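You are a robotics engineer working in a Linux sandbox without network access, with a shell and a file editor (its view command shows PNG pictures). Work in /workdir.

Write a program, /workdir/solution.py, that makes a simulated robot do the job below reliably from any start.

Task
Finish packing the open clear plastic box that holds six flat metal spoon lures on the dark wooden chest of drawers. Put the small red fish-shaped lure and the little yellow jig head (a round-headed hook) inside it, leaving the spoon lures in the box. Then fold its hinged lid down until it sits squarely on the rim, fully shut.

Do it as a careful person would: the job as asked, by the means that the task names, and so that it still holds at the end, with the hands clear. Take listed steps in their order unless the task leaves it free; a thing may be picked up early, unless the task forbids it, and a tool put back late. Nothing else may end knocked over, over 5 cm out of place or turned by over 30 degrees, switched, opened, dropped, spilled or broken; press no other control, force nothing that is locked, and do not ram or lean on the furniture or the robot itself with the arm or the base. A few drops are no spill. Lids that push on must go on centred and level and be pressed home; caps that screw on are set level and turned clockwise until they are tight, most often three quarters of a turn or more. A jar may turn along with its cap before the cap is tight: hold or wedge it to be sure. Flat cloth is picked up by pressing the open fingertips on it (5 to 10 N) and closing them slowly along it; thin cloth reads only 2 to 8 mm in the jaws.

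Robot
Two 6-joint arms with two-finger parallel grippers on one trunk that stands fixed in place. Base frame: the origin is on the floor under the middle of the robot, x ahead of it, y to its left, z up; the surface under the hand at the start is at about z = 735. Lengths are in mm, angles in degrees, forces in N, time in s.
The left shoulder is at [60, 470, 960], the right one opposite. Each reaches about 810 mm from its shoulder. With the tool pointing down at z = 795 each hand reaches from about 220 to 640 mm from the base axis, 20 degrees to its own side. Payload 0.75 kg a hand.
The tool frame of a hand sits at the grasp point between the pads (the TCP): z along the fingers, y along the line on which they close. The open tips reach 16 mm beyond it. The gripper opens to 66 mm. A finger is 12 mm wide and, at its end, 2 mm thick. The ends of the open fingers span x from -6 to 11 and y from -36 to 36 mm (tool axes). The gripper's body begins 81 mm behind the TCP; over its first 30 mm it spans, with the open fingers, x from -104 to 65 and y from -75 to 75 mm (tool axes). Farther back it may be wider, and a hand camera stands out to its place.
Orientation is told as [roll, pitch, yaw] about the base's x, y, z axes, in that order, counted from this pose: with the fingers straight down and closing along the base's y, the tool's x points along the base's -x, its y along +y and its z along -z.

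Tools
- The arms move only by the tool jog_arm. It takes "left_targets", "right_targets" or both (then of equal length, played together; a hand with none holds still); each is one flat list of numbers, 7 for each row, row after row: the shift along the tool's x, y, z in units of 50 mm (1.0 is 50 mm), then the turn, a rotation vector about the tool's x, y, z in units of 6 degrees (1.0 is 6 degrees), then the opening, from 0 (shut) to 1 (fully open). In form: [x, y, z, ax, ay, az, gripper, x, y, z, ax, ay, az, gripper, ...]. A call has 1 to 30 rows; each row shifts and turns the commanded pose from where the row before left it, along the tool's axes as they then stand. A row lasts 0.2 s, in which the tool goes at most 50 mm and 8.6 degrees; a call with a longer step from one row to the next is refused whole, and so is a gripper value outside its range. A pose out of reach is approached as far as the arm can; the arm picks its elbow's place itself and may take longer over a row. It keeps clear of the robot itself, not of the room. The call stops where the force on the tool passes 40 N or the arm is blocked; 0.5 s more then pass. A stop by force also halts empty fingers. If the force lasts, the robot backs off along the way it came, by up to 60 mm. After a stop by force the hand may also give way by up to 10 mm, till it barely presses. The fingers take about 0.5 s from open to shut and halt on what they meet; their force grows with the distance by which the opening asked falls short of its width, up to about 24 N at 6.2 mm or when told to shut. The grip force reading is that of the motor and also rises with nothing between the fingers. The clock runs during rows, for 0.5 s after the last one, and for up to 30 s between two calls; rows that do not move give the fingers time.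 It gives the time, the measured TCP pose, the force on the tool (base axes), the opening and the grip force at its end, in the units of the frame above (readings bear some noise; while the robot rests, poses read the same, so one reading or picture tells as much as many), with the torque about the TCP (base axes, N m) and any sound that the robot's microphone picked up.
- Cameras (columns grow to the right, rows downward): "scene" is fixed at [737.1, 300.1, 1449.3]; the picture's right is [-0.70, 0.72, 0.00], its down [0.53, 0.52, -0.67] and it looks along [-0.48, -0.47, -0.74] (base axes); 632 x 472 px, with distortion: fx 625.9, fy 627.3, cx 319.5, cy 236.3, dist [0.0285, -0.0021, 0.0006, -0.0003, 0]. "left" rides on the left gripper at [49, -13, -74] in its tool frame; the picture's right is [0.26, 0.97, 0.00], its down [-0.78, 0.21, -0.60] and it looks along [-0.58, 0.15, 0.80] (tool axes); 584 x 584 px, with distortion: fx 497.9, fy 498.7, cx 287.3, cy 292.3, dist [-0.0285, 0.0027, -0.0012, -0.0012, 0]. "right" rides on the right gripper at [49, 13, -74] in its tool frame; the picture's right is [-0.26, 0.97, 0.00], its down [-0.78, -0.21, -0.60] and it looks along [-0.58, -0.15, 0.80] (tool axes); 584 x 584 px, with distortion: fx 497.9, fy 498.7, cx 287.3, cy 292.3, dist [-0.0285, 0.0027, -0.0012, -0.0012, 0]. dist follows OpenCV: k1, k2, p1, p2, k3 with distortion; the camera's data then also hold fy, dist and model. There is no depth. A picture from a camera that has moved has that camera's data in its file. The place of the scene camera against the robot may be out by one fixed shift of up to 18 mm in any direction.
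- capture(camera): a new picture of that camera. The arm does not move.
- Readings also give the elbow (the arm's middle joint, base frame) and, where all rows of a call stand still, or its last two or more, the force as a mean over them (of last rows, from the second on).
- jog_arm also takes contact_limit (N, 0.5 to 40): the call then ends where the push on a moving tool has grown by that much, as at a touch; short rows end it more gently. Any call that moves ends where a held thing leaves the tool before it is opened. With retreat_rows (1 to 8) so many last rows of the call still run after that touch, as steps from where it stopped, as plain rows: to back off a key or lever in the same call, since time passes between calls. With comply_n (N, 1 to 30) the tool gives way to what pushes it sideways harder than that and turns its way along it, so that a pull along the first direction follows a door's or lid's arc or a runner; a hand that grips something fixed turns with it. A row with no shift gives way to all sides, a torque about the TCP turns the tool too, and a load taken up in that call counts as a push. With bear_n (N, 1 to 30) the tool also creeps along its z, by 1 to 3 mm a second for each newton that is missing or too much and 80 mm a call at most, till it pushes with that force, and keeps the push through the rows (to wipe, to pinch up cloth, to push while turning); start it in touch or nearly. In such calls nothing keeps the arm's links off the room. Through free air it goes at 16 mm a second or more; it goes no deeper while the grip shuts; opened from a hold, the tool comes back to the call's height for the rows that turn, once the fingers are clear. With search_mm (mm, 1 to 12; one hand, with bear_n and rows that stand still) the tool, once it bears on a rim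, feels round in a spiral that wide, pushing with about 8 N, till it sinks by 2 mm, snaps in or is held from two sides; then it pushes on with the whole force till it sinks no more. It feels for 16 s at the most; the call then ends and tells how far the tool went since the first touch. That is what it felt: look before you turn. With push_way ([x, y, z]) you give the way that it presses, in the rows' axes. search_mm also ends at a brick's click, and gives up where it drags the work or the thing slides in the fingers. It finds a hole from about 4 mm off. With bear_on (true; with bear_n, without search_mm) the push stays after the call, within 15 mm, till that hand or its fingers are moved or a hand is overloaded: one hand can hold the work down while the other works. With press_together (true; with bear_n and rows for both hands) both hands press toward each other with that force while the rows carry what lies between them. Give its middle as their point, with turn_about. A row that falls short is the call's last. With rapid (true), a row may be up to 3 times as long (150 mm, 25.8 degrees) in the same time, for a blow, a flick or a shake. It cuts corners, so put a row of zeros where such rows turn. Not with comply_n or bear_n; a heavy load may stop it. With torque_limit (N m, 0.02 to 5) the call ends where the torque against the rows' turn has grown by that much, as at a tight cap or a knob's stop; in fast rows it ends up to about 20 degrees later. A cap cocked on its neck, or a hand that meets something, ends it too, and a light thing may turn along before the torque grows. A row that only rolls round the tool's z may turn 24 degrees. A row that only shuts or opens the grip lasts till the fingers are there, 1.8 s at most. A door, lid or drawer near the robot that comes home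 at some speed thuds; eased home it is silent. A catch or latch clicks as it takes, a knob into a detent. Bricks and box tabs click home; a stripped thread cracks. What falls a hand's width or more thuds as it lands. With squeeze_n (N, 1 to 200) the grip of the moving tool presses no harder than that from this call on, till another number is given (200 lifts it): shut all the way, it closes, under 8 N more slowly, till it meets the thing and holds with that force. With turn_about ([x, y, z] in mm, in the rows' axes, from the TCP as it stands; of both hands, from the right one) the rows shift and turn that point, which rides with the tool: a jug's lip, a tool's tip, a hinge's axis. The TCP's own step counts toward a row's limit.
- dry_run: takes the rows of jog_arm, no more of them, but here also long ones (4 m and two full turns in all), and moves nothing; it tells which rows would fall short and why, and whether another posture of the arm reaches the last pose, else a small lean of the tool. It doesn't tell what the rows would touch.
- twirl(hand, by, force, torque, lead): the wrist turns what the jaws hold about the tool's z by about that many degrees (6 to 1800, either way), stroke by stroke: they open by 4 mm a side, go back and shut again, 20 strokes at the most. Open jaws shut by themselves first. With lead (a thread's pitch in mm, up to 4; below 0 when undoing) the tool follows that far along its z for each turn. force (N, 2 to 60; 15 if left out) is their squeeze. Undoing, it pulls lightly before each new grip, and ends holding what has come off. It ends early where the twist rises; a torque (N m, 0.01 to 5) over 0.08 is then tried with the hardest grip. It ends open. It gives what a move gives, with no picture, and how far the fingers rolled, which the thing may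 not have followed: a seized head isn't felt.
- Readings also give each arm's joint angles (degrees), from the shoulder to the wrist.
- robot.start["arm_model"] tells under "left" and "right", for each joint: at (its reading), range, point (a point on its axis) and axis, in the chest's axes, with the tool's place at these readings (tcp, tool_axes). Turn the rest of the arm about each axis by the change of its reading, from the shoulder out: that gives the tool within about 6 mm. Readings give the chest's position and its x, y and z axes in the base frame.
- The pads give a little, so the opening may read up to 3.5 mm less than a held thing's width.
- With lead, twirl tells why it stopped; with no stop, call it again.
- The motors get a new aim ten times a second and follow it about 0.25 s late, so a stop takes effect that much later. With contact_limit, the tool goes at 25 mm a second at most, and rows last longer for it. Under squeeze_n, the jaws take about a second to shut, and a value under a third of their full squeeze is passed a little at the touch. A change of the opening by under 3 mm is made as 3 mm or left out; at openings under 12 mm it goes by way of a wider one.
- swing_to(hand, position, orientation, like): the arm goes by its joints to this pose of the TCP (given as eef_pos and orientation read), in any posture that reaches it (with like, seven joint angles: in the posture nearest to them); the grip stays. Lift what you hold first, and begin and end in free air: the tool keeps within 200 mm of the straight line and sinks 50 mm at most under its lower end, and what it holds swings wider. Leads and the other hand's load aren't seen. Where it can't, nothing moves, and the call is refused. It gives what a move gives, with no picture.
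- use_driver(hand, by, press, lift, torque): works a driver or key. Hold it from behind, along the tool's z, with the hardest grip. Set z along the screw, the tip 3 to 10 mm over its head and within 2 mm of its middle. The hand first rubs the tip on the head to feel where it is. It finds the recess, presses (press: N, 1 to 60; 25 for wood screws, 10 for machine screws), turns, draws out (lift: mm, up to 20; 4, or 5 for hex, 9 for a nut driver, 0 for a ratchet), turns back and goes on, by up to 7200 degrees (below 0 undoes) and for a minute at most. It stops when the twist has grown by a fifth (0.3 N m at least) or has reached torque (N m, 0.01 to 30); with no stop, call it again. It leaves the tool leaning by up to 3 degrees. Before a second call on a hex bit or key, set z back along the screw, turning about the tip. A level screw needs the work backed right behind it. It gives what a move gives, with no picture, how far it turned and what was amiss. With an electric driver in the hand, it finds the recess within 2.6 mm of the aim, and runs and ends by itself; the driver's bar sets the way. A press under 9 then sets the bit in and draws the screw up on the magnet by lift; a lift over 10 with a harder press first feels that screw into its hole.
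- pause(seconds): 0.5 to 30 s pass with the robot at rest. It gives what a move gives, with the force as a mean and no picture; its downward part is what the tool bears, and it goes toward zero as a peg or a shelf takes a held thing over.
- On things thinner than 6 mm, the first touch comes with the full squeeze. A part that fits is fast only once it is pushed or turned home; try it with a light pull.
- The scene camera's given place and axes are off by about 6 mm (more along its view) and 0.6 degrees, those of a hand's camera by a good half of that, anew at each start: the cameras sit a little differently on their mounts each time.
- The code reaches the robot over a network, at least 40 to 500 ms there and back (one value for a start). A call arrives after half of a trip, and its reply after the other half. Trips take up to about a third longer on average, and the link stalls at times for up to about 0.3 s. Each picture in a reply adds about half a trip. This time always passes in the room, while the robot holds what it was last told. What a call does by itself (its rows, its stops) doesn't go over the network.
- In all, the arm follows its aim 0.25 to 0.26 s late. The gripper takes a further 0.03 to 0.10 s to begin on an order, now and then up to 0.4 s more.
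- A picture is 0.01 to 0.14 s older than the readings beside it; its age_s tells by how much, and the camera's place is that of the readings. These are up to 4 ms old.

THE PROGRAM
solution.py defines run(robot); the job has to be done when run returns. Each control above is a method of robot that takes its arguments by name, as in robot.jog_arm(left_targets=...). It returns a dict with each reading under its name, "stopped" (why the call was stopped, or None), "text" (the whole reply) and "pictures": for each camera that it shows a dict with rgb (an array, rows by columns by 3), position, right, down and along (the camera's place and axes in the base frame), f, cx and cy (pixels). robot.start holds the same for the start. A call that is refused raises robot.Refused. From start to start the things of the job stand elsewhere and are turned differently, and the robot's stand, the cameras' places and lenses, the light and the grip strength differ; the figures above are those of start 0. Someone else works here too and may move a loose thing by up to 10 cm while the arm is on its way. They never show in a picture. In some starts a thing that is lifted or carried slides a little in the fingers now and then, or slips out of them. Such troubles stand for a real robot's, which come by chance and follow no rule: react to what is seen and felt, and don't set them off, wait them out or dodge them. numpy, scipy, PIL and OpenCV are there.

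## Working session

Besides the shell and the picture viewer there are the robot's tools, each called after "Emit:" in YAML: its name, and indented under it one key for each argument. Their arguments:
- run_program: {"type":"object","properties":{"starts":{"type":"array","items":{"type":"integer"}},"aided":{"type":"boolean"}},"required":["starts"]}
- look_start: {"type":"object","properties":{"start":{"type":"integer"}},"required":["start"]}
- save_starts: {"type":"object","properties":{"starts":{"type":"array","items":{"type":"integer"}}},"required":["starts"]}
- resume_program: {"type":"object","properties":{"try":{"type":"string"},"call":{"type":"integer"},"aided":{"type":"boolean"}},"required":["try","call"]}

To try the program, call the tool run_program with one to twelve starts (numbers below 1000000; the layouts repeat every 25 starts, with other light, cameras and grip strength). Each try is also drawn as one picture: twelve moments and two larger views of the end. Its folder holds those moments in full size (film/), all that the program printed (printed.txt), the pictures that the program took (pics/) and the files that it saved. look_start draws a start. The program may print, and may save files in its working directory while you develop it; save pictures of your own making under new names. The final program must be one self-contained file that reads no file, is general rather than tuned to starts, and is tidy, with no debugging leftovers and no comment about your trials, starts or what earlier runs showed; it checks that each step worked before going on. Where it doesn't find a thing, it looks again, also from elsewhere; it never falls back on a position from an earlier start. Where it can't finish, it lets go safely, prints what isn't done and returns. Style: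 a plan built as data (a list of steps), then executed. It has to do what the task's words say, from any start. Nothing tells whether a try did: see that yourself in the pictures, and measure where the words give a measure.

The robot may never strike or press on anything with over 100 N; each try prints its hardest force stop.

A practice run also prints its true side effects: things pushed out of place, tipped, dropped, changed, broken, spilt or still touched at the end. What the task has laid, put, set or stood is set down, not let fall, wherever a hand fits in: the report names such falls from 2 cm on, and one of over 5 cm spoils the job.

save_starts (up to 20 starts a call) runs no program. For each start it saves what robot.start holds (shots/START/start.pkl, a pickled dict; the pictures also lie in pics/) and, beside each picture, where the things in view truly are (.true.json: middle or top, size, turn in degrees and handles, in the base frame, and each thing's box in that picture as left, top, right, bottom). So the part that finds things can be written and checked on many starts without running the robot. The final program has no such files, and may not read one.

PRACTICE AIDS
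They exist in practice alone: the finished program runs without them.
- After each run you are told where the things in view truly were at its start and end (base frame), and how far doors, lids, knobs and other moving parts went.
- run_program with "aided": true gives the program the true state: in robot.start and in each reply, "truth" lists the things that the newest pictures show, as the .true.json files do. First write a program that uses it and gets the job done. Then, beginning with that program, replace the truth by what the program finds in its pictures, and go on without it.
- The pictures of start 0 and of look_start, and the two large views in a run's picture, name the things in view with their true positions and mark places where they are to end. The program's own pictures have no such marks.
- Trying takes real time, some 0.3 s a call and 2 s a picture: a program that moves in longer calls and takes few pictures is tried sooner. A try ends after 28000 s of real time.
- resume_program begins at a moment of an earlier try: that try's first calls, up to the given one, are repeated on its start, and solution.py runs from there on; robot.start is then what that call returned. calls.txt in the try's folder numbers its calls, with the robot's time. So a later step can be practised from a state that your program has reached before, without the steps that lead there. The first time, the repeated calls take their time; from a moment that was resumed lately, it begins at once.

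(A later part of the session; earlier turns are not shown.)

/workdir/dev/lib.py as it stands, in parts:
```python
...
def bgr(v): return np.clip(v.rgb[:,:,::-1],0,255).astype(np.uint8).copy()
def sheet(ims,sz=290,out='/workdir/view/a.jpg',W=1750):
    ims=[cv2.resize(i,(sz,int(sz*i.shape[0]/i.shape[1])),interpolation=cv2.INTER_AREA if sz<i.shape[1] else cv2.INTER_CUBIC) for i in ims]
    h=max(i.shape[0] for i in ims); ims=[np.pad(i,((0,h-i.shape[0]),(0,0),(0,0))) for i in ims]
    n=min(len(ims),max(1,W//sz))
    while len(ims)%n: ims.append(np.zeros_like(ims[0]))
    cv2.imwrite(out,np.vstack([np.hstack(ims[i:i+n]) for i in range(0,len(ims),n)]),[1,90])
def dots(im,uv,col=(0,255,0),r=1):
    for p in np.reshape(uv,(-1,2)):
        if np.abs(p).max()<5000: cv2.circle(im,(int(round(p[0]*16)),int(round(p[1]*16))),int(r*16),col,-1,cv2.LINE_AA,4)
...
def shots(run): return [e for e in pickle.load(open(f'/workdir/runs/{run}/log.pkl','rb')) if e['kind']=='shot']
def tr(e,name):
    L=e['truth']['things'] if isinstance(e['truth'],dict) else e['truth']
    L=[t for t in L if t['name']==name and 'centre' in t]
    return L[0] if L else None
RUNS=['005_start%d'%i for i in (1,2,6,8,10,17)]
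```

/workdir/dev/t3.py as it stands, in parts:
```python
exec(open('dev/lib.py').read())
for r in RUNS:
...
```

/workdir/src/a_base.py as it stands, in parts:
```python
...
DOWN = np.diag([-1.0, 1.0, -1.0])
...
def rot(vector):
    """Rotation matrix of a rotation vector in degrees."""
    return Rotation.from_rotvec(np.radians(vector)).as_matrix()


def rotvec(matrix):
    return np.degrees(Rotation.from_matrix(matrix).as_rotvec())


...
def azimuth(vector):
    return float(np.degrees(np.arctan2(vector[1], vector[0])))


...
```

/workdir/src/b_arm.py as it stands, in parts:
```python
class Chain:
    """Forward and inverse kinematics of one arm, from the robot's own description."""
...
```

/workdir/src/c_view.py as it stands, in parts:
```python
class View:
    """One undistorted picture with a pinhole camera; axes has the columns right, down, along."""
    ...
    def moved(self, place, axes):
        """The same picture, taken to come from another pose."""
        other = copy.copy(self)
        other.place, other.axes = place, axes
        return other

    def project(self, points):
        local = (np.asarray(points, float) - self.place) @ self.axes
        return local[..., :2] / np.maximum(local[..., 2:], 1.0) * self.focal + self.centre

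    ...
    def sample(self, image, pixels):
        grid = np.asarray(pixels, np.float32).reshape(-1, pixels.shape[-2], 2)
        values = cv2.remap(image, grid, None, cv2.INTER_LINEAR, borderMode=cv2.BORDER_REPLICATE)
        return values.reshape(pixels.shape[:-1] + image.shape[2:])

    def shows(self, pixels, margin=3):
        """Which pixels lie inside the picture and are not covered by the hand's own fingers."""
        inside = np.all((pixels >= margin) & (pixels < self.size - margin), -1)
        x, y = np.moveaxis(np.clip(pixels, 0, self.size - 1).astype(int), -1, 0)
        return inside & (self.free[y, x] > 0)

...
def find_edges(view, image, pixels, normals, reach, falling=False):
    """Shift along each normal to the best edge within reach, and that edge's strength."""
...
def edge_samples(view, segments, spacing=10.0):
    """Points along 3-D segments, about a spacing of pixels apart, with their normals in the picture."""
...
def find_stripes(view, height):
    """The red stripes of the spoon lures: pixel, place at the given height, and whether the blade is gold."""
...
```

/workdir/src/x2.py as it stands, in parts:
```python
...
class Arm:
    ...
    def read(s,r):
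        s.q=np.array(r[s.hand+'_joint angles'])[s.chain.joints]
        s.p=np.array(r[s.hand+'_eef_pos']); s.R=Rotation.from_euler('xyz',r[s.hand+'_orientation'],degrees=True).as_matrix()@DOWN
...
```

View /workdir/view/a.jpg

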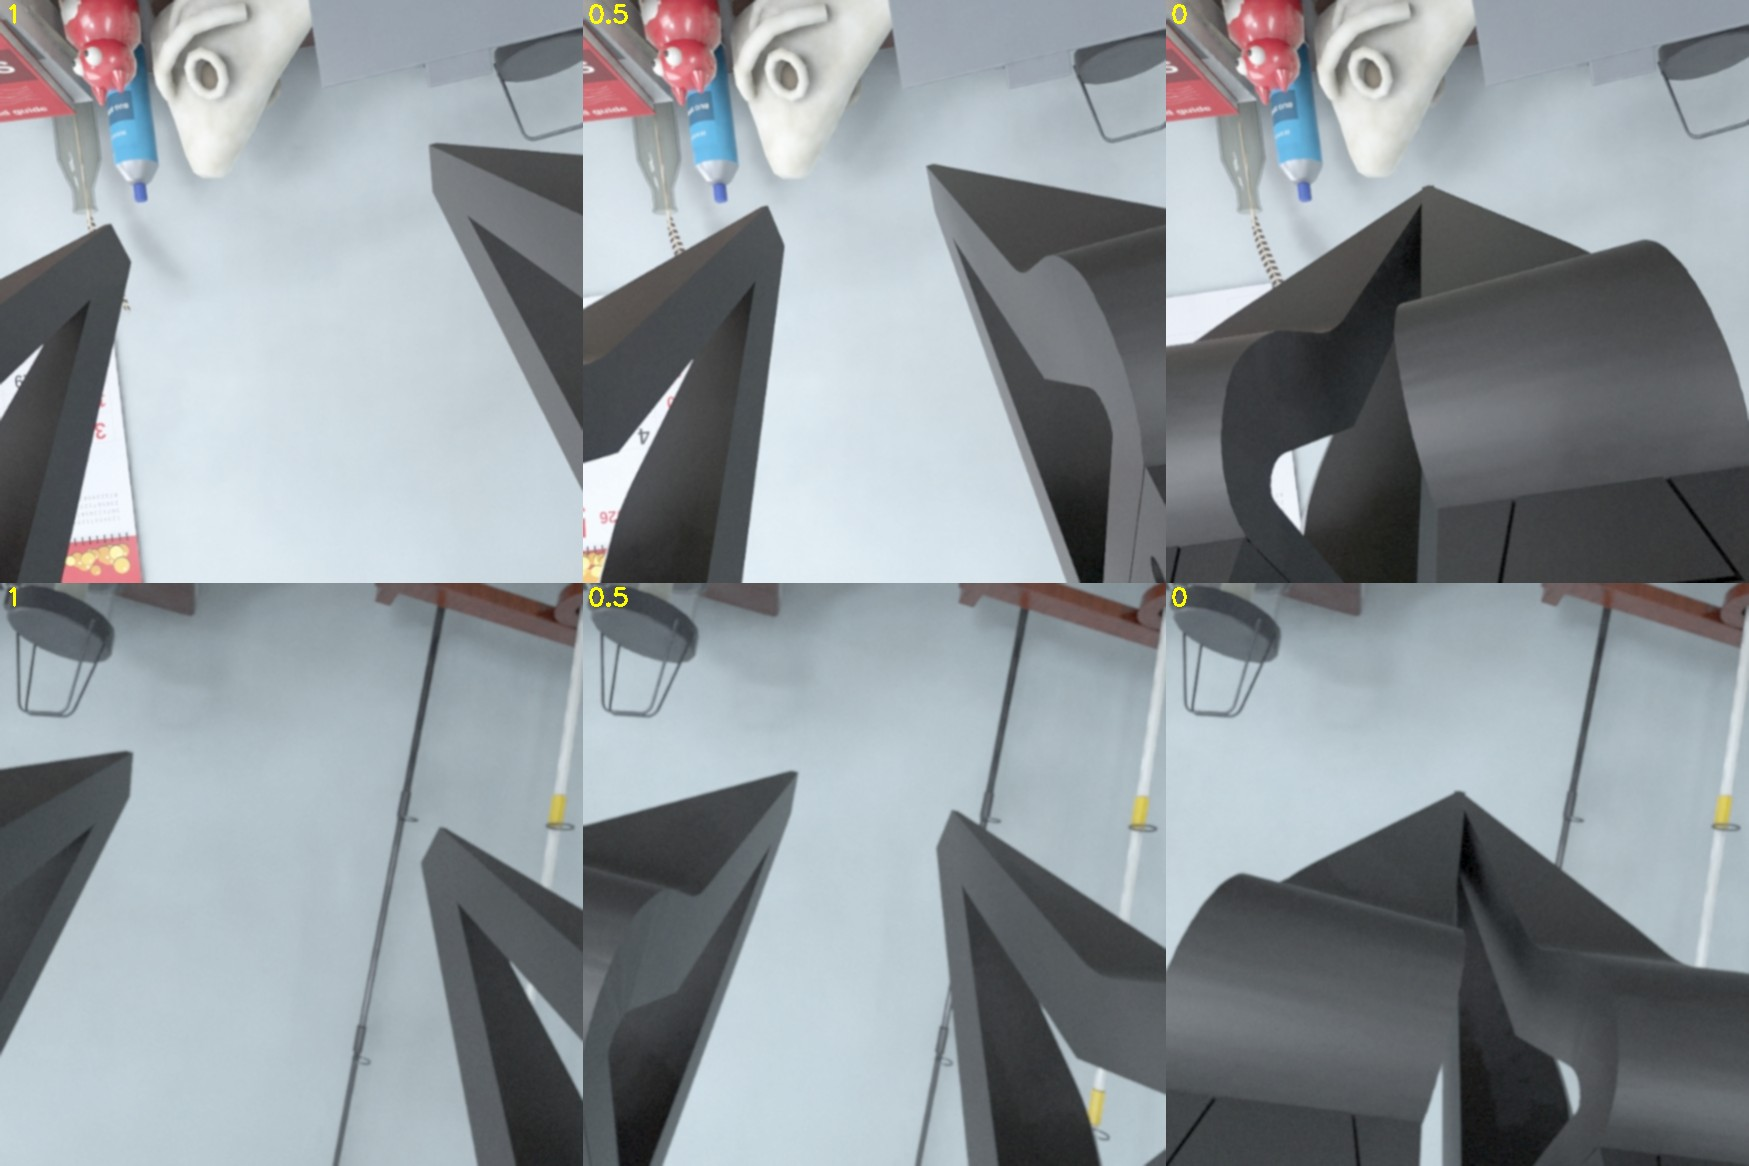

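```bash
cd /workdir; cat > dev/fing.py <<'E'
exec(open('dev/lib.py').read())
D=[]
for r in RUNS:
    for h in ('left','right'):
        S=[e for e in shots(r) if e['tag']=='fingers' and e['hand']==h and e['open']>=.25]
        V=[]
        for e in S:
            v=View(e['pic']); 
            s=1 if h=='right' else -1
            ax=np.array([[-.26*s,.97,0],[-.78,-.21*s,-.6],[-.58,-.15*s,.8]]).T
            p=(v.place-e['p'])@e['R']; A=e['R'].T@v.axes
            V.append((v,e['open']*66,p,A))
        D.append((r,h,V))
        print(r,h,np.mean([x[2] for x in V],0),rotvec(V[0][3]@Rotation.from_matrix(ax).as_matrix().T))
NOM={h:(np.mean([x[2] for r,hh,V in D if hh==h for x in V],0),Rotation.from_matrix([x[3] for r,hh,V in D if hh==h for x in V]).mean().as_matrix()) for h in('left','right')}
print(NOM)
def segs(g,w):
    out=[]
    for i,s in enumerate((1,-1)):
        xa,xb,xc,yc,xd,yd,t,za,zb=g[i*9:i*9+9]
        P=lambda x,y,z:np.array([x,s*(w/2+y),z])
        A,A2,B,C,Dd=P(xa,0,za),P(xa,t,za),P(xb,0,zb),P(xc,yc,-20),P(xd,yd,-30)
        out+=[(A2+(C-A2)*.03,C),(A+(B-A)*.12,A+(B-A)*.88),(B+(Dd-B)*.03,Dd)]
    return out
g=np.array([9,-3,22,13,-22,0,1.5,16,16]*2,float); X=np.zeros((len(D),6))
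def cam(k,v,x): h=D[k][1]; return v.moved(NOM[h][0]+x[:3],rot(x[3:])@NOM[h][1])
for reach in (30,20,12,6,3,2):
    obs=[]
    for k,(r,h,V) in enumerate(D):
        for v,w,_,_ in V:
            c=cam(k,v,X[k]); sg=segs(g,w); P,N,O=edge_samples(c,sg,6); U=c.project(P)
            t=np.array([np.linalg.norm(p-sg[o][0])/np.linalg.norm(sg[o][1]-sg[o][0]) for p,o in zip(P,O)])
            cen=c.project([[3,(w/2+3),-5],[3,-(w/2+3),-5]]); N=N*np.sign(((cen[O//3]-U)*N).sum(1))[:,None]
            d,st=find_edges(c,np.minimum(np.maximum(v.rgb.mean(2),105),190),U,N,reach,True); m=c.shows(U,8)&(st>8)
            if w<20: m&=(O%3==0)&(t<.7)
            obs.append((k,v,w,O[m],t[m],(U+N*d[:,None])[m],N[m]))
    def res(z):
        g=z[:18]; X=z[18:].reshape(-1,6); out=[]
        for k,v,w,O,t,U,N in obs:
            sg=np.array(segs(g,w)); P=sg[O,0]+(sg[O,1]-sg[O,0])*t[:,None]
            out.append(((cam(k,v,X[k]).project(P)-U)*N).sum(1)/1.0)
        return np.r_[np.concatenate(out),(X/[2,2,2,.3,.3,.3]).ravel(),(g[[7,8,16,17]]-16)*3,(g[[6,15]]-1.5),(g[[5,14]])*.3]
    z=least_squares(res,np.r_[g,X.ravel()],loss='soft_l1',max_nfev=8).x; g=z[:18]; X=z[18:].reshape(-1,6)
    print(reach,np.median(np.abs(res(z))),g)
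print(X,X.std(0),X.mean(0))
ims=[]
for k in (8,9,2):
    for v,w,_,_ in D[k][2][1::2]:
        im=bgr(v); c=cam(k,v,X[k]); dots(im,c.project(edge_samples(c,segs(g,w),6)[0])); ims.append(im)
sheet(ims,290)
E
time python3 dev/fing.py
```

```text
005_start1 left [ 49.46 -13.19 -72.57] [-0.1  -0.28 -0.05]
005_start1 right [ 48.78  13.04 -73.49] [-0.09 -0.01 -0.23]
005_start2 left [ 49.32 -13.22 -72.88] [-0.29  0.1  -0.13]
005_start2 right [ 49.22  11.61 -73.17] [ 0.2   0.04 -0.43]
005_start6 left [ 50.05 -12.9  -74.36] [-0.16  0.1   0.22]
005_start6 right [ 49.8   12.61 -74.22] [-0.01  0.09 -0.24]
005_start8 left [ 50.25 -13.99 -73.25] [-0.38  0.21  0.3 ]
005_start8 right [ 48.64  12.26 -73.76] [ 0.27  0.04 -0.3 ]
005_start10 left [ 50.04 -13.84 -74.17] [-0.32  0.12  0.35]
005_start10 right [ 47.62  12.54 -74.64] [0.18 0.1  0.06]
005_start17 left [ 49.09 -12.1  -72.73] [-0.31  0.23  0.2 ]
005_start17 right [ 48.8   13.28 -73.46] [ 0.28  0.21 -0.23]
{'left': (array([ 49.7 , -13.21, -73.33]), array([[ 0.25, -0.78, -0.58],
       [ 0.97,  0.2 ,  0.15],
       [-0.  , -0.6 ,  0.8 ]])), 'right': (array([ 48.81,  12.56, -73.79]), array([[-0.25, -0.78, -0.58],
       [ 0.97, -0.2 , -0.15],
       [ 0.  , -0.6 ,  0.8 ]]))}
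30 1.7408519922478514 [  8.73  -1.36  18.2   12.64 -20.38   5.06   1.58  16.87  16.22   9.27  -0.03  18.63  12.87 -21.64   4.41   1.78  16.07  14.75]
20 1.1261481795174264 [  8.86  -1.97  18.14  13.11 -20.13   5.1    1.91  17.26  16.68   9.18  -0.09  18.2   13.53 -20.23   5.32   2.42  16.32  14.65]
12 0.39471510984145963 [  8.72  -1.5   16.18  16.66 -17.55   4.53   1.93  15.5   15.54   8.6   -1.44  16.06  16.86 -17.17   4.47   2.14  15.57  15.47]
6 0.40095651423835366 [  8.89  -1.27  16.31  17.4  -17.75   4.64   2.14  16.01  16.05   8.83  -1.21  16.1   17.8  -17.52   4.61   2.22  16.05  16.03]
3 0.4094524110638477 [  8.9   -1.25  16.27  17.48 -17.78   4.65   2.14  15.99  16.06   8.81  -1.22  16.09  17.81 -17.56   4.62   2.26  16.03  16.07]
2 0.40736061160904435 [  8.9   -1.25  16.27  17.47 -17.77   4.65   2.14  15.98  16.06   8.81  -1.22  16.08  17.84 -17.56   4.62   2.27  16.03  16.08]
[[ 0.96 -0.5  -5.03 -0.21 -0.17 -0.16]
 [-2.93  0.04  1.53 -0.14  0.08  0.05]
 [ 2.66 -1.74 -7.35  0.35  0.1  -0.19]
 [-3.04  0.84  3.47 -0.25 -0.25  0.73]
 [-1.67  1.21  0.11  0.3  -0.12 -0.5 ]
 [ 3.08 -0.98 -2.95  0.02  0.06  0.5 ]
 [-0.46  0.93 -3.05 -0.04 -0.31 -0.28]
 [-0.59 -0.14  5.04 -0.02  0.29  0.02]
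 [ 4.65 -0.95 -4.55 -0.    0.34 -0.29]
 [-0.48  3.05 -2.65 -0.09  0.14  0.03]
 [ 2.87  1.75 -2.3   0.18 -0.04 -0.36]
 [-2.38 -0.73  3.65 -0.14 -0.23  0.3 ]] [2.48 1.31 3.73 0.18 0.2  0.35] [ 0.22  0.23 -1.17 -0.   -0.01 -0.01]
real	0m11.676s
user	0m16.315s
sys	0m0.281s
```

```bash
cd /workdir; cat > src/d_hand.py <<'E'


def finger_edges(width):
    """The fingers' outline as the hand's camera sees it (tool frame), and a point inside the finger for each edge."""
    edges, inner = [], []
    for side in (1, -1):
        front, back, outer, shank, heel = (np.array([x, side * (width / 2 + y), z]) for x, y, z in (
            (8.85, 0, 16), (-1.25, 0, 16), (8.85, 2.2, 16), (16.2, 17.6, -20), (-17.7, 4.6, -30)))
        for a, b, trim in ((outer, shank, 0.03), (front, back, 0.12), (back, heel, 0.03)):
            edges.append((a + (b - a) * trim, b - (b - a) * trim))
            inner.append([3, side * (width / 2 + 3), -5])
    return edges, np.array(inner)


def finger_points(width):
    """Corners of one finger's cross-sections from the tip to the rail (tool frame, the finger on the +y side)."""
    sections = ((16, -1.5, 9, 0, 2.5), (0, -7, 13.5, 1.5, 9.5), (-20, -14.5, 20, 3.5, 18),
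                (-45, -24, 32, 5, 29), (-62, -24, 32, 5, 36), (-81, -22, 28, 5, 40))
    return np.array([[[x, width / 2 + y, z] for x in (x0, x1) for y in (y0, y1)] for z, x0, x1, y0, y1 in sections])


def fit_mount(shots, place, axes):
    """Pose of a hand's camera in the tool frame, from the fingers' outline in (view, width) pairs; None if unclear."""
    def outline(view, width, shift):
        camera = view.moved(place + shift[:3], rot(shift[3:]) @ axes)
        edges, inner = finger_edges(width)
        points, normals, owners = edge_samples(camera, edges, 6.0)
        pixels = camera.project(points)
        normals *= np.sign(((camera.project(inner)[owners] - pixels) * normals).sum(1))[:, None]
        seen = np.all((pixels > 8) & (pixels < view.size - 8), 1)
        return points[seen], pixels[seen], normals[seen]

    greys = [np.log(view.rgb.mean(2) + 30) for view, _ in shots]
    sideways = np.arange(-9, 9.1, 0.75)
    grid = np.array(list(itertools.product(sideways, sideways, np.arange(-12, 12.1, 2)))) @ axes.T
    score = -np.linalg.norm(grid, axis=1) * 1e-3
    for (view, width), grey in zip(shots, greys):
        points, _, normals = outline(view, width, np.zeros(6))
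        pixels = view.moved(place, axes).project(points[::2] - grid[:, None])
        step = view.sample(grey, pixels - 3 * normals[::2]) - view.sample(grey, pixels + 3 * normals[::2])
        score += np.clip(step, -0.2, 0.6).mean(1)
    shift = np.r_[grid[np.argmax(score)], 0, 0, 0]
    for reach in (6, 3, 2):
        marks = []
        for (view, width), grey in zip(shots, greys):
            points, pixels, normals = outline(view, width, shift)
            offset, strength = find_edges(view, grey, pixels, normals, reach, falling=True)
            marks.append((view, points, pixels + normals * offset[:, None], normals, strength > 0.04))

        def misses(x):
            return np.concatenate([((view.moved(place + x[:3], rot(x[3:]) @ axes).project(points) - pixels) * normals)
                                   .sum(1)[good] for view, points, pixels, normals, good in marks])

        shift = least_squares(lambda x: np.r_[misses(x), x / [4, 4, 4, 0.15, 0.15, 0.15]], shift, loss="soft_l1").x
    share = np.sum(np.abs(misses(shift)) < 1.5) / sum(len(mark[1]) for mark in marks)
    return (place + shift[:3], rot(shift[3:]) @ axes) if share > 0.65 else None


def mask_fingers(view, mount, width):
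    """Marks the part of a hand camera's picture that its own fingers cover."""
    camera = view.moved(*mount)
    for side in (1, -1):
        sections = finger_points(width)[:4] * [1, side, 1]
        for pair in zip(sections, sections[1:]):
            hull = cv2.convexHull(np.clip(camera.project(np.vstack(pair)), -4000, 4000).astype(np.int32))
            cv2.fillConvexPoly(view.free, hull, 0)
    view.free = cv2.erode(view.free, np.ones((7, 7), np.uint8))
E
cat > src/e_box.py <<'E'


# The box's frame: origin under its middle on the chest's top, x toward the hinge, y along the hinge, z up.
BOX_HALF = np.array([63.0, 88.0])
BOX_HEIGHT, BOX_WALL = 50.0, 3.0
HINGE = np.array([65.0, 0.0, 52.0])
LID_SPAN, LID_HALF_THICKNESS, TAB_END, TAB_HALF = (4.0, 130.0), 1.5, 144.0, 19.0
SPOON_TOP = 9.0
STRIPES = np.array([[x, y, SPOON_TOP] for y in (-34.0, 46.0) for x in (-35.0, 0.0, 35.0)])


def lid_axes(angle):
    """Columns: out from the hinge along the lid, along the hinge, and out of the lid's top face."""
    c, s = np.cos(np.radians(angle)), np.sin(np.radians(angle))
    return np.array([[-c, 0, s], [0, 1, 0], [s, 0, c]])


def on_lid(points, angle):
    return HINGE + np.asarray(points, float) @ lid_axes(angle).T


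def lid_edges(eye, angle):
    """The lid's silhouette from the eye (box frame), as segments in the lid's frame."""
    eye, half, edges = (eye - HINGE) @ lid_axes(angle), LID_HALF_THICKNESS, []
    near = half * np.sign(eye[2])
    low, high = LID_SPAN
    for s, y0, y1, outward in ((low, -80, 80, -1), (high, -85, -TAB_HALF - 3, 1), (high, TAB_HALF + 3, 85, 1),
                               (TAB_END, 3 - TAB_HALF, TAB_HALF - 3, 1)):
        t = -near if (eye[0] - s) * outward > 0 else near
        edges.append((np.array([s, y0, t]), np.array([s, y1, t])))
    for y in (-BOX_HALF[1], BOX_HALF[1]):
        t = -near if (eye[1] - y) * y > 0 else near
        edges.append((np.array([low + 3, y, t]), np.array([high - 3, y, t])))
    return edges


def lid_outline(camera, angle, spacing=9.0):
    """Visible points of the lid's silhouette (lid frame) with their pixels, normals and edge numbers."""
    edges = [on_lid(edge, angle) for edge in lid_edges(camera.place, angle)]
    points, normals, owners = edge_samples(camera, edges, spacing)
    pixels = camera.project(points)
    seen = camera.shows(pixels, 5) & ((points - camera.place) @ camera.axes[:, 2] > 20)
    return ((points - HINGE) @ lid_axes(angle))[seen], pixels[seen], normals[seen], owners[seen]


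def match_stripes(stripes, table):
    """Pose of the box that lays most stripes on the spoons' pattern: (origin, yaw, stripe-to-spoon pairs) or None."""
    best, places = (2.5, None), np.array([stripe["place"] for stripe in stripes]).reshape(-1, 3)
    gold = np.array([stripe["gold"] for stripe in stripes])
    for i, j in itertools.combinations(range(len(stripes)), 2):
        for a, b in itertools.permutations(range(len(STRIPES)), 2):
            seen, known = places[j] - places[i], STRIPES[b] - STRIPES[a]
            scale = np.linalg.norm(seen) / np.linalg.norm(known)
            if gold[i] != (a < 3) or gold[j] != (b < 3) or not 0.8 < scale < 1.25:
                continue
            yaw = azimuth(seen) - azimuth(known)
            turn = rot([0, 0, yaw])
            apart = np.linalg.norm(places[:, None] - places[i] - scale * (STRIPES - STRIPES[a]) @ turn.T, axis=2)
            pairs = [(k, n) for k, n in enumerate(apart.argmin(1)) if apart[k, n] < 11 and gold[k] == (n < 3)
                     and abs(stripes[k]["axis"] @ turn[:, 1]) > 0.9]
            score = sum(1 - apart[k, n] / 40 for k, n in pairs) + 0.1 * np.cos(np.radians(yaw))
            if score > best[0] and len({n < 3 for _, n in pairs}) == 2:
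                origin = np.mean([places[k] - turn @ STRIPES[n] for k, n in pairs], 0)
                best = score, (np.r_[origin[:2], table], yaw, pairs)
    return best[1]


def fit_box(view, table, angles, tilt_doubt=4.0):
    """The camera's true pose in the box's frame and the lid's angle, from the spoons and the lid's outline."""
    stripes = find_stripes(view, table + SPOON_TOP)
    match = match_stripes(stripes, table)
    if match is None:
        return None
    origin, yaw, pairs = match
    turn = rot([0, 0, yaw])
    place, axes = (view.place - origin) @ turn, turn.T @ view.axes
    marks = np.array([stripes[k]["pixel"] for k, _ in pairs])
    spoons = STRIPES[[n for _, n in pairs]]
    pixel_mm = np.linalg.norm(place) / view.focal[0]

    def camera(x):
        return view.moved(place + x[:3], rot(x[3:6]) @ axes)

    def base_misses(x):
        return np.r_[(camera(x).project(spoons) - marks).ravel() / (0.5 + 0.3 / pixel_mm),
                     x[:6] / [80, 80, 10, tilt_doubt, tilt_doubt, 20]]

    x = least_squares(base_misses, np.zeros(6), loss="soft_l1").x
    image = np.sqrt(view.rgb)

    def support(angle):
        _, pixels, normals, _ = lid_outline(camera(x), angle)
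        return np.minimum(find_edges(view, image, pixels, normals, 4)[1], 0.8).sum() if len(pixels) else 0.0

    angle = max(angles, key=support)
    x = np.r_[x, angle]
    for reach in (10, 6, 3):
        points, pixels, normals, owners = lid_outline(camera(x), x[6])
        if len(points) < 8:
            return dict(camera=camera(x), angle=None, spoons=len(pairs), share=0.0)
        offset, strength = find_edges(view, image, pixels, normals, reach)
        targets, weight = pixels + normals * offset[:, None], np.minimum(strength / 0.5, 1) * (strength > 0.1)

        def edge_misses(x):
            return ((camera(x).project(on_lid(points, x[6])) - targets) * normals).sum(1)

        x = least_squares(lambda x: np.r_[base_misses(x), edge_misses(x) * weight / 1.5, (x[6] - angle) / 5], x,
                          loss="cauchy").x
    good = (np.abs(edge_misses(x)) < 1.5) & (weight > 0)
    return dict(camera=camera(x), angle=float(x[6]), spoons=len(pairs), share=float(good.mean()), pairs=pairs,marks=marks,spoon_pts=spoons,edge=(points[good],targets[good],normals[good],owners[good]))
E
cat >> dev/lib.py <<'E'
def nominal_mount(st,h):
    v=View(st['pictures'][h]); R=Rotation.from_euler('xyz',st[h+'_orientation'],degrees=True).as_matrix()@DOWN
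    return (v.place-st[h+'_eef_pos'])@R,R.T@v.axes
def mounts(run):
    log=pickle.load(open(f'/workdir/runs/{run}/log.pkl','rb')); st=log[0]['r']; M={}
    for h in('left','right'):
        S=[(View(e['pic']),e['open']*66) for e in log if e['kind']=='shot' and e['tag']=='fingers' and e['hand']==h and e['open'] in(1,.5)]
        M[h]=fit_mount(S,*nominal_mount(st,h))
    return M
def hand_view(e,M):
    v=View(e['pic']); m=M[e['hand']]; mask_fingers(v,m,e['open']*66)
    return v.moved(e['p']+e['R']@m[0],e['R']@m[1])
E
cat > dev/t4.py <<'E'
exec(open('dev/lib.py').read())
import time
ims=[];FITS=[]
for r in RUNS:
    t0=time.time(); M=mounts(r); print(r,M['left'][0],M['right'][0],round(time.time()-t0,1))
    for e in shots(r):
        if e['tag']!='box': continue
        v=hand_view(e,M); t0=time.time(); f=fit_box(v,735,np.arange(85,112,2.))
        if f is None: print('none'); continue
        b=np.array(tr(e,'clear lure box')['centre'])-[0,0,25]; B=rot([0,0,10]); m=M[e['hand']]
        R=B@f['camera'].axes@m[1].T; p=b+B@f['camera'].place-R@m[0]
        print(e['hand'][0],e['p'].round(),f['spoons'],'%.2f'%f['share'],np.round(f['angle'] or 0,1),'dp',(p-e['p']).round(1),'dR',rotvec(R@e['R'].T).round(1),'%.1fs'%(time.time()-t0))
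        c=f['camera']; FITS.append(dict(f,camera=None,cam=(c.place,c.axes,c.focal,c.centre),run=r,hand=e['hand'],q=e['q'],dp=p-e['p'],dR=rotvec(R@e['R'].T)))
        if r in RUNS[:2]:
            im=bgr(v); im[v.free==0]//=2; dots(im,c.project(STRIPES),r=3); dots(im,lid_outline(c,f['angle'] or 100)[1],r=2); ims.append(im)
sheet(ims,290); pickle.dump(FITS,open('dev/fits.pkl','wb'))
E
python3 dev/t4.py
```

```text
005_start1 [ 50.45 -13.58 -77.55] [ 45.63  12.59 -71.31] 0.2
r [ 278. -108. 1002.] 6 0.89 99.5 dp [-3.1 -2.8  3.3] dR [1.2 1.9 1.2] 0.1s
r [ 259. -176.  985.] 6 0.95 98.9 dp [-6.1 -0.1  1.1] dR [1.2 1.4 0.5] 0.0s
r [237. -55. 980.] 6 0.92 98.8 dp [-3.7 -5.8  3.1] dR [1.3 1.8 1.5] 0.0s
r [ 287. -109.  932.] 6 0.99 100.1 dp [-2.  -1.6  2.3] dR [1.2 1.8 0.6] 0.0s
r [ 294. -106.  890.] 6 0.97 101.6 dp [ 0.5 -1.1  4.7] dR [1.  2.6 0.3] 0.0s
r [ 318. -113.  854.] 5 1.00 99.8 dp [-0.6 -4.3  1.6] dR [ 0.4  1.4 -0.1] 0.0s
r [ 277. -109. 1005.] 6 0.91 98.7 dp [-6.1 -3.6  0.7] dR [1.5 1.2 1.3] 0.1s
l [256. -52. 981.] 6 0.96 97.6 dp [-6.9 -5.4  0.2] dR [ 0.8 -3.6 -2.4] 0.0s
l [ 247. -114.  960.] 5 0.85 100.5 dp [-0.9 -2.7  7.6] dR [-0.  -1.8 -2.5] 0.0s
l [277. -57. 898.] 5 0.98 97.7 dp [-7.8 -8.  -0.8] dR [ 1.1 -4.2 -2.3] 0.0s
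none
005_start2 [ 52.12 -14.85 -79.39] [ 45.59  13.48 -69.78] 0.2
r [ 376. -111.  998.] 6 0.96 99.7 dp [-2.3  2.6  2.6] dR [ 0.4 -1.   1.7] 0.0s
r [ 357. -173.  981.] 6 0.92 99.3 dp [-2.7  3.5  2.7] dR [ 0.1 -1.   1.7] 0.0s
r [336. -55. 979.] 6 0.90 98.4 dp [-4.9  0.5  0.6] dR [ 0.9 -1.5  1.9] 0.0s
r [ 386. -107.  928.] 6 0.99 100.7 dp [-0.5  3.2  2.7] dR [ 0.4 -0.6  1.7] 0.0s
r [ 396. -108.  890.] 6 0.99 101.6 dp [-0.3  4.1  3.3] dR [ 0.  -0.4  1.6] 0.0s
r [ 417. -114.  849.] 6 1.00 102.3 dp [-2.   6.6  8.8] dR [-0.8  0.9  1.2] 0.0s
r [ 375. -109.  998.] 6 0.93 99.7 dp [-2.4  1.9  2.5] dR [ 0.5 -1.   1.8] 0.0s
l [356. -52. 979.] 6 0.90 99.8 dp [-4.  -3.7  4.1] dR [-1.3 -1.3  0.3] 0.0s
l [ 347. -114.  954.] 5 0.77 94.1 dp [-5.2  1.1 -1.3] dR [-2.  -1.8 -0.6] 0.0s
l [378. -57. 896.] 6 0.63 84.1 dp [-4.6 -4.8 -3.8] dR [-1.2 -2.6 -0.5] 0.1s
none
005_start6 [ 47.83 -11.92 -72.57] [ 51.77  11.68 -76.05] 0.2
r [ 327. -159. 1002.] 6 0.96 99.2 dp [-3.4  6.4 -0.5] dR [ 1.1 -3.1 -0.8] 0.0s
r [ 306. -224.  982.] 6 0.83 99.4 dp [-2.   6.5  0.9] dR [ 0.6 -3.  -0.7] 0.0s
r [ 287. -106.  981.] 6 0.89 98.4 dp [-5.6  4.9 -2.2] dR [ 1.8 -3.3 -0.6] 0.1s
r [ 335. -158.  930.] 6 1.00 99.9 dp [-1.7  6.   0.7] dR [ 1.  -2.6 -0.6] 0.0s
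r [ 344. -158.  889.] 6 0.99 101.0 dp [-1.   6.4  1.1] dR [ 0.9 -2.4 -0.6] 0.0s
r [ 366. -164.  848.] 5 1.00 101.4 dp [-3.7  7.6  5.4] dR [ 1.5 -1.4  0.3] 0.0s
r [ 327. -160. 1000.] 6 0.94 99.7 dp [-2.2  6.9  0.9] dR [ 1.  -2.9 -0.9] 0.0s
none
none
005_start8 [ 49.09 -12.16 -75.92] [ 48.06  12.45 -68.09] 0.2
r [ 326. -110. 1000.] 6 0.96 99.6 dp [-4.9  6.6  2.6] dR [ 1.9 -1.7  0.7] 0.0s
r [ 308. -174.  983.] 6 0.96 99.1 dp [-5.8  7.2  2.9] dR [ 1.4 -2.   0.7] 0.0s
r [287. -56. 978.] 6 0.94 98.0 dp [-9.7  6.2  0.3] dR [ 2.1 -2.3  0.8] 0.1s
r [ 336. -108.  930.] 6 0.99 100.6 dp [-2.3  6.6  4.7] dR [ 1.8 -1.1  0.9] 0.0s
r [ 347. -107.  889.] 6 0.99 101.1 dp [-2.7  7.6  4.7] dR [ 1.6 -0.9  0.8] 0.0s
r [ 368. -114.  850.] 6 0.98 99.3 dp [-5.3  7.6  2.8] dR [ 2.  -1.8  1.4] 0.0s
r [ 327. -110. 1002.] 6 0.97 99.8 dp [-4.2  6.4  4. ] dR [ 1.9 -1.6  0.8] 0.0s
l [306. -53. 982.] 6 0.85 96.1 dp [ 1.2 11.1 -1.2] dR [0.1 1.4 2.6] 0.1s
l [ 296. -113.  954.] 5 0.86 98.0 dp [ 0.9 11.9 -0.9] dR [-0.2  1.8  2.2] 0.0s
l [327. -57. 896.] 6 0.65 84.5 dp [ 4.1  7.9 -3.4] dR [0.2 1.7 2.7] 0.1s
l [350. -72. 860.] 4 0.98 98.5 dp [ 3.   4.8 -2.7] dR [0.5 1.6 3.8] 0.0s
005_start10 [ 54.18 -13.81 -76.72] [ 48.23  15.72 -75.79] 0.2
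r [ 328. -109. 1000.] 6 0.94 100.3 dp [-0.4  5.2  2.3] dR [ 0.2 -1.5  6.2] 0.0s
r [ 307. -173.  980.] 6 0.94 100.5 dp [-0.3  7.2  5. ] dR [-0.4 -1.3  6. ] 0.0s
r [288. -55. 981.] 6 0.88 98.3 dp [-5.9  4.4 -2.9] dR [ 0.4 -2.9  6.3] 0.0s
r [ 336. -108.  930.] 6 0.99 100.5 dp [-0.1  5.   2.5] dR [ 0.2 -1.3  6.3] 0.0s
r [ 346. -106.  890.] 6 1.00 100.4 dp [-0.7  4.5  1.4] dR [ 0.2 -1.5  6.4] 0.0s
r [ 367. -113.  850.] 6 0.99 100.0 dp [-2.4  6.3  4. ] dR [-1.3 -1.4  6.5] 0.1s
r [ 325. -109. 1003.] 6 0.95 99.7 dp [-2.1  5.9  1.4] dR [ 0.1 -1.9  6.1] 0.0s
l [307. -51. 979.] 6 0.92 98.6 dp [ 0.2  3.7 -0.1] dR [ 1.9 -0.8  0.9] 0.0s
l [ 297. -115.  962.] 6 0.93 102.5 dp [ 2.9 11.2  6. ] dR [0.4 0.8 0.1] 0.1s
l [328. -57. 898.] 6 0.98 100.6 dp [3.1 3.5 1.4] dR [1.5 0.6 0.6] 0.1s
l [351. -73. 859.] 4 0.98 100.1 dp [ 1.3  1.9 -1.6] dR [ 1.7 -0.1  0.7] 0.0s
005_start17 [ 52.46 -11.19 -74.95] [ 46.08  11.89 -69.12] 0.2
r [ 327. -109. 1001.] 6 0.91 100.5 dp [ 6.1 -2.2  4.1] dR [-3.4 -1.   1.1] 0.0s
r [ 307. -174.  982.] 6 0.97 99.5 dp [ 2.1 -0.5  1.9] dR [-3.8 -1.7  1.2] 0.0s
r [287. -55. 982.] 6 0.91 99.4 dp [ 3.7 -5.7  2.7] dR [-2.6 -2.   1.6] 0.0s
r [ 336. -109.  928.] 6 0.99 101.5 dp [ 5.7 -1.   2.7] dR [-3.5 -0.9  1.6] 0.0s
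r [ 345. -107.  892.] 6 0.98 102.1 dp [ 5.5 -1.4  4.5] dR [-3.5 -0.2  2.1] 0.0s
r [ 366. -115.  850.] 5 1.00 101.5 dp [2.6 1.6 5.2] dR [-3.5 -0.6  2. ] 0.0s
r [ 325. -109. 1003.] 6 0.91 99.7 dp [ 3.1 -1.7  2.2] dR [-3.4 -1.8  0.9] 0.0s
l [307. -52. 984.] 6 0.87 99.2 dp [-3.3 -5.3 -0.7] dR [-1.2 -1.8  2.6] 0.0s
l [ 299. -116.  964.] 4 0.34 92.9 dp [-21.1 -32.8  -3.1] dR [1.2 0.7 7.9] 0.1s
l [328. -56. 897.] 6 0.98 100.2 dp [-3.  -4.   1.3] dR [-1.5 -0.5  2.2] 0.1s
none
```

```bash
cd /workdir; cat > dev/t5.py <<'E'
exec(open('dev/lib.py').read())
from scipy.sparse import lil_matrix
F=[f for f in pickle.load(open('dev/fits.pkl','rb')) if f['share']>.8]
def unpack(g): return np.c_[g[:12].reshape(6,2),np.full(6,g[12])],g[13:]
def one(g,f,x):
    S,(low,high,tab,hy,t0,t1)=unpack(g); place,axes,fo,ce=f['cam']; place=place+x[:3]; axes=rot(x[3:])@axes
    def pr(P): l=(P-place)@axes; return l[:,:2]/l[:,2:]*fo+ce
    P,T,N,O=f['edge']; P=P.copy()
    P[O==0,0]=low; P[(O==1)|(O==2),0]=high; P[O==3,0]=tab; P[O==4,1]=-hy; P[O==5,1]=hy
    P[:,2]=np.where(P[:,2]<0,t0,t1)
    return np.r_[(pr(S[[n for _,n in f['pairs']]])-f['marks']).ravel()/.4,((pr(on_lid(P,100))-T)*N).sum(1)/1.5]
g0=np.r_[STRIPES[:,:2].ravel(),9,4,130,144,88,-1.5,1.5]
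def res(z):
    g=z[:19]; X=z[19:].reshape(-1,6)
    return np.concatenate([one(g,f,x) for f,x in zip(F,X)]+[[(g[16]-88)*10,(g[:12:2].mean())*1,(g[17]+g[18])*3,(g[14]+g[13]-134)*1]])
n=[len(one(g0,f,np.zeros(6))) for f in F]; sp=lil_matrix((sum(n)+4,19+6*len(F))); sp[:,:19]=1; a=0
for i,k in enumerate(n): sp[a:a+k,19+6*i:25+6*i]=1; a+=k
z0=np.r_[g0,np.zeros(6*len(F))]
r=least_squares(res,z0,jac_sparsity=sp,loss='soft_l1',max_nfev=60,x_scale='jac'); print(np.sqrt(np.mean(res(z0)**2)),np.sqrt(np.mean(r.fun**2)))
print(unpack(r.x[:19]))
# friction
G=[]
for run in RUNS+['004_start9']:
    log=pickle.load(open(f'runs/{run}/log.pkl','rb')); st=log[0]['r']
    for h in('left','right'):
        C=Chain(st,h)
        for e in log:
            if e['kind']=='go' and e['hand']==h:
                d=e['want']-e['q0']; G.append((run,h,d,e['dir'],e['cq']-e['q'],np.linalg.norm(e['p'][:2]-C.points[0][:2]),e['q']))
for j in range(6):
    for sg in(1,-1):
        A=np.array([(g[4][j],g[5]) for g in G if g[3][j]==sg and sg*g[2][j]>1.0])
        k=np.polyfit(A[:,1]-500,A[:,0],1); print(j,sg,len(A),'mean %.2f sd %.2f'%(A[:,0].mean(),A[:,0].std()),'at500 %.2f per100 %.2f resid %.2f'%(k[1],k[0]*100,np.std(A[:,0]-np.polyval(k,A[:,1]-500))))
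E
time python3 dev/t5.py
```

```text
1.1548365095800075 0.7484963136849548
(array([[-34.27, -34.34,   9.85],
       [ -0.25, -33.82,   9.85],
       [ 35.21, -33.88,   9.85],
       [-35.18,  45.45,   9.85],
       [  0.1 ,  46.19,   9.85],
       [ 36.37,  46.6 ,   9.85]]), array([  4.29, 129.79, 143.93,  88.01,  -0.99,   0.97]))
0 1 57 mean 0.10 sd 0.17 at500 0.12 per100 0.03 resid 0.17
0 -1 76 mean -0.14 sd 0.16 at500 -0.16 per100 -0.04 resid 0.15
1 1 93 mean 0.61 sd 0.21 at500 0.61 per100 0.00 resid 0.21
1 -1 77 mean -1.37 sd 0.46 at500 -1.72 per100 -0.42 resid 0.24
2 1 116 mean 0.46 sd 0.32 at500 0.53 per100 0.10 resid 0.31
2 -1 62 mean -0.43 sd 0.48 at500 -0.40 per100 0.13 resid 0.47
3 1 32 mean 0.24 sd 0.28 at500 0.26 per100 0.08 resid 0.27
3 -1 50 mean -0.14 sd 0.43 at500 0.00 per100 0.22 resid 0.36
4 1 53 mean 0.20 sd 0.36 at500 0.14 per100 -0.13 resid 0.34
4 -1 114 mean -0.39 sd 0.28 at500 -0.43 per100 -0.10 resid 0.26
5 1 77 mean 0.24 sd 0.33 at500 0.20 per100 -0.06 resid 0.33
5 -1 85 mean -0.23 sd 0.29 at500 -0.28 per100 -0.10 resid 0.27
real	0m3.551s
user	0m3.603s
sys	0m0.112s
```

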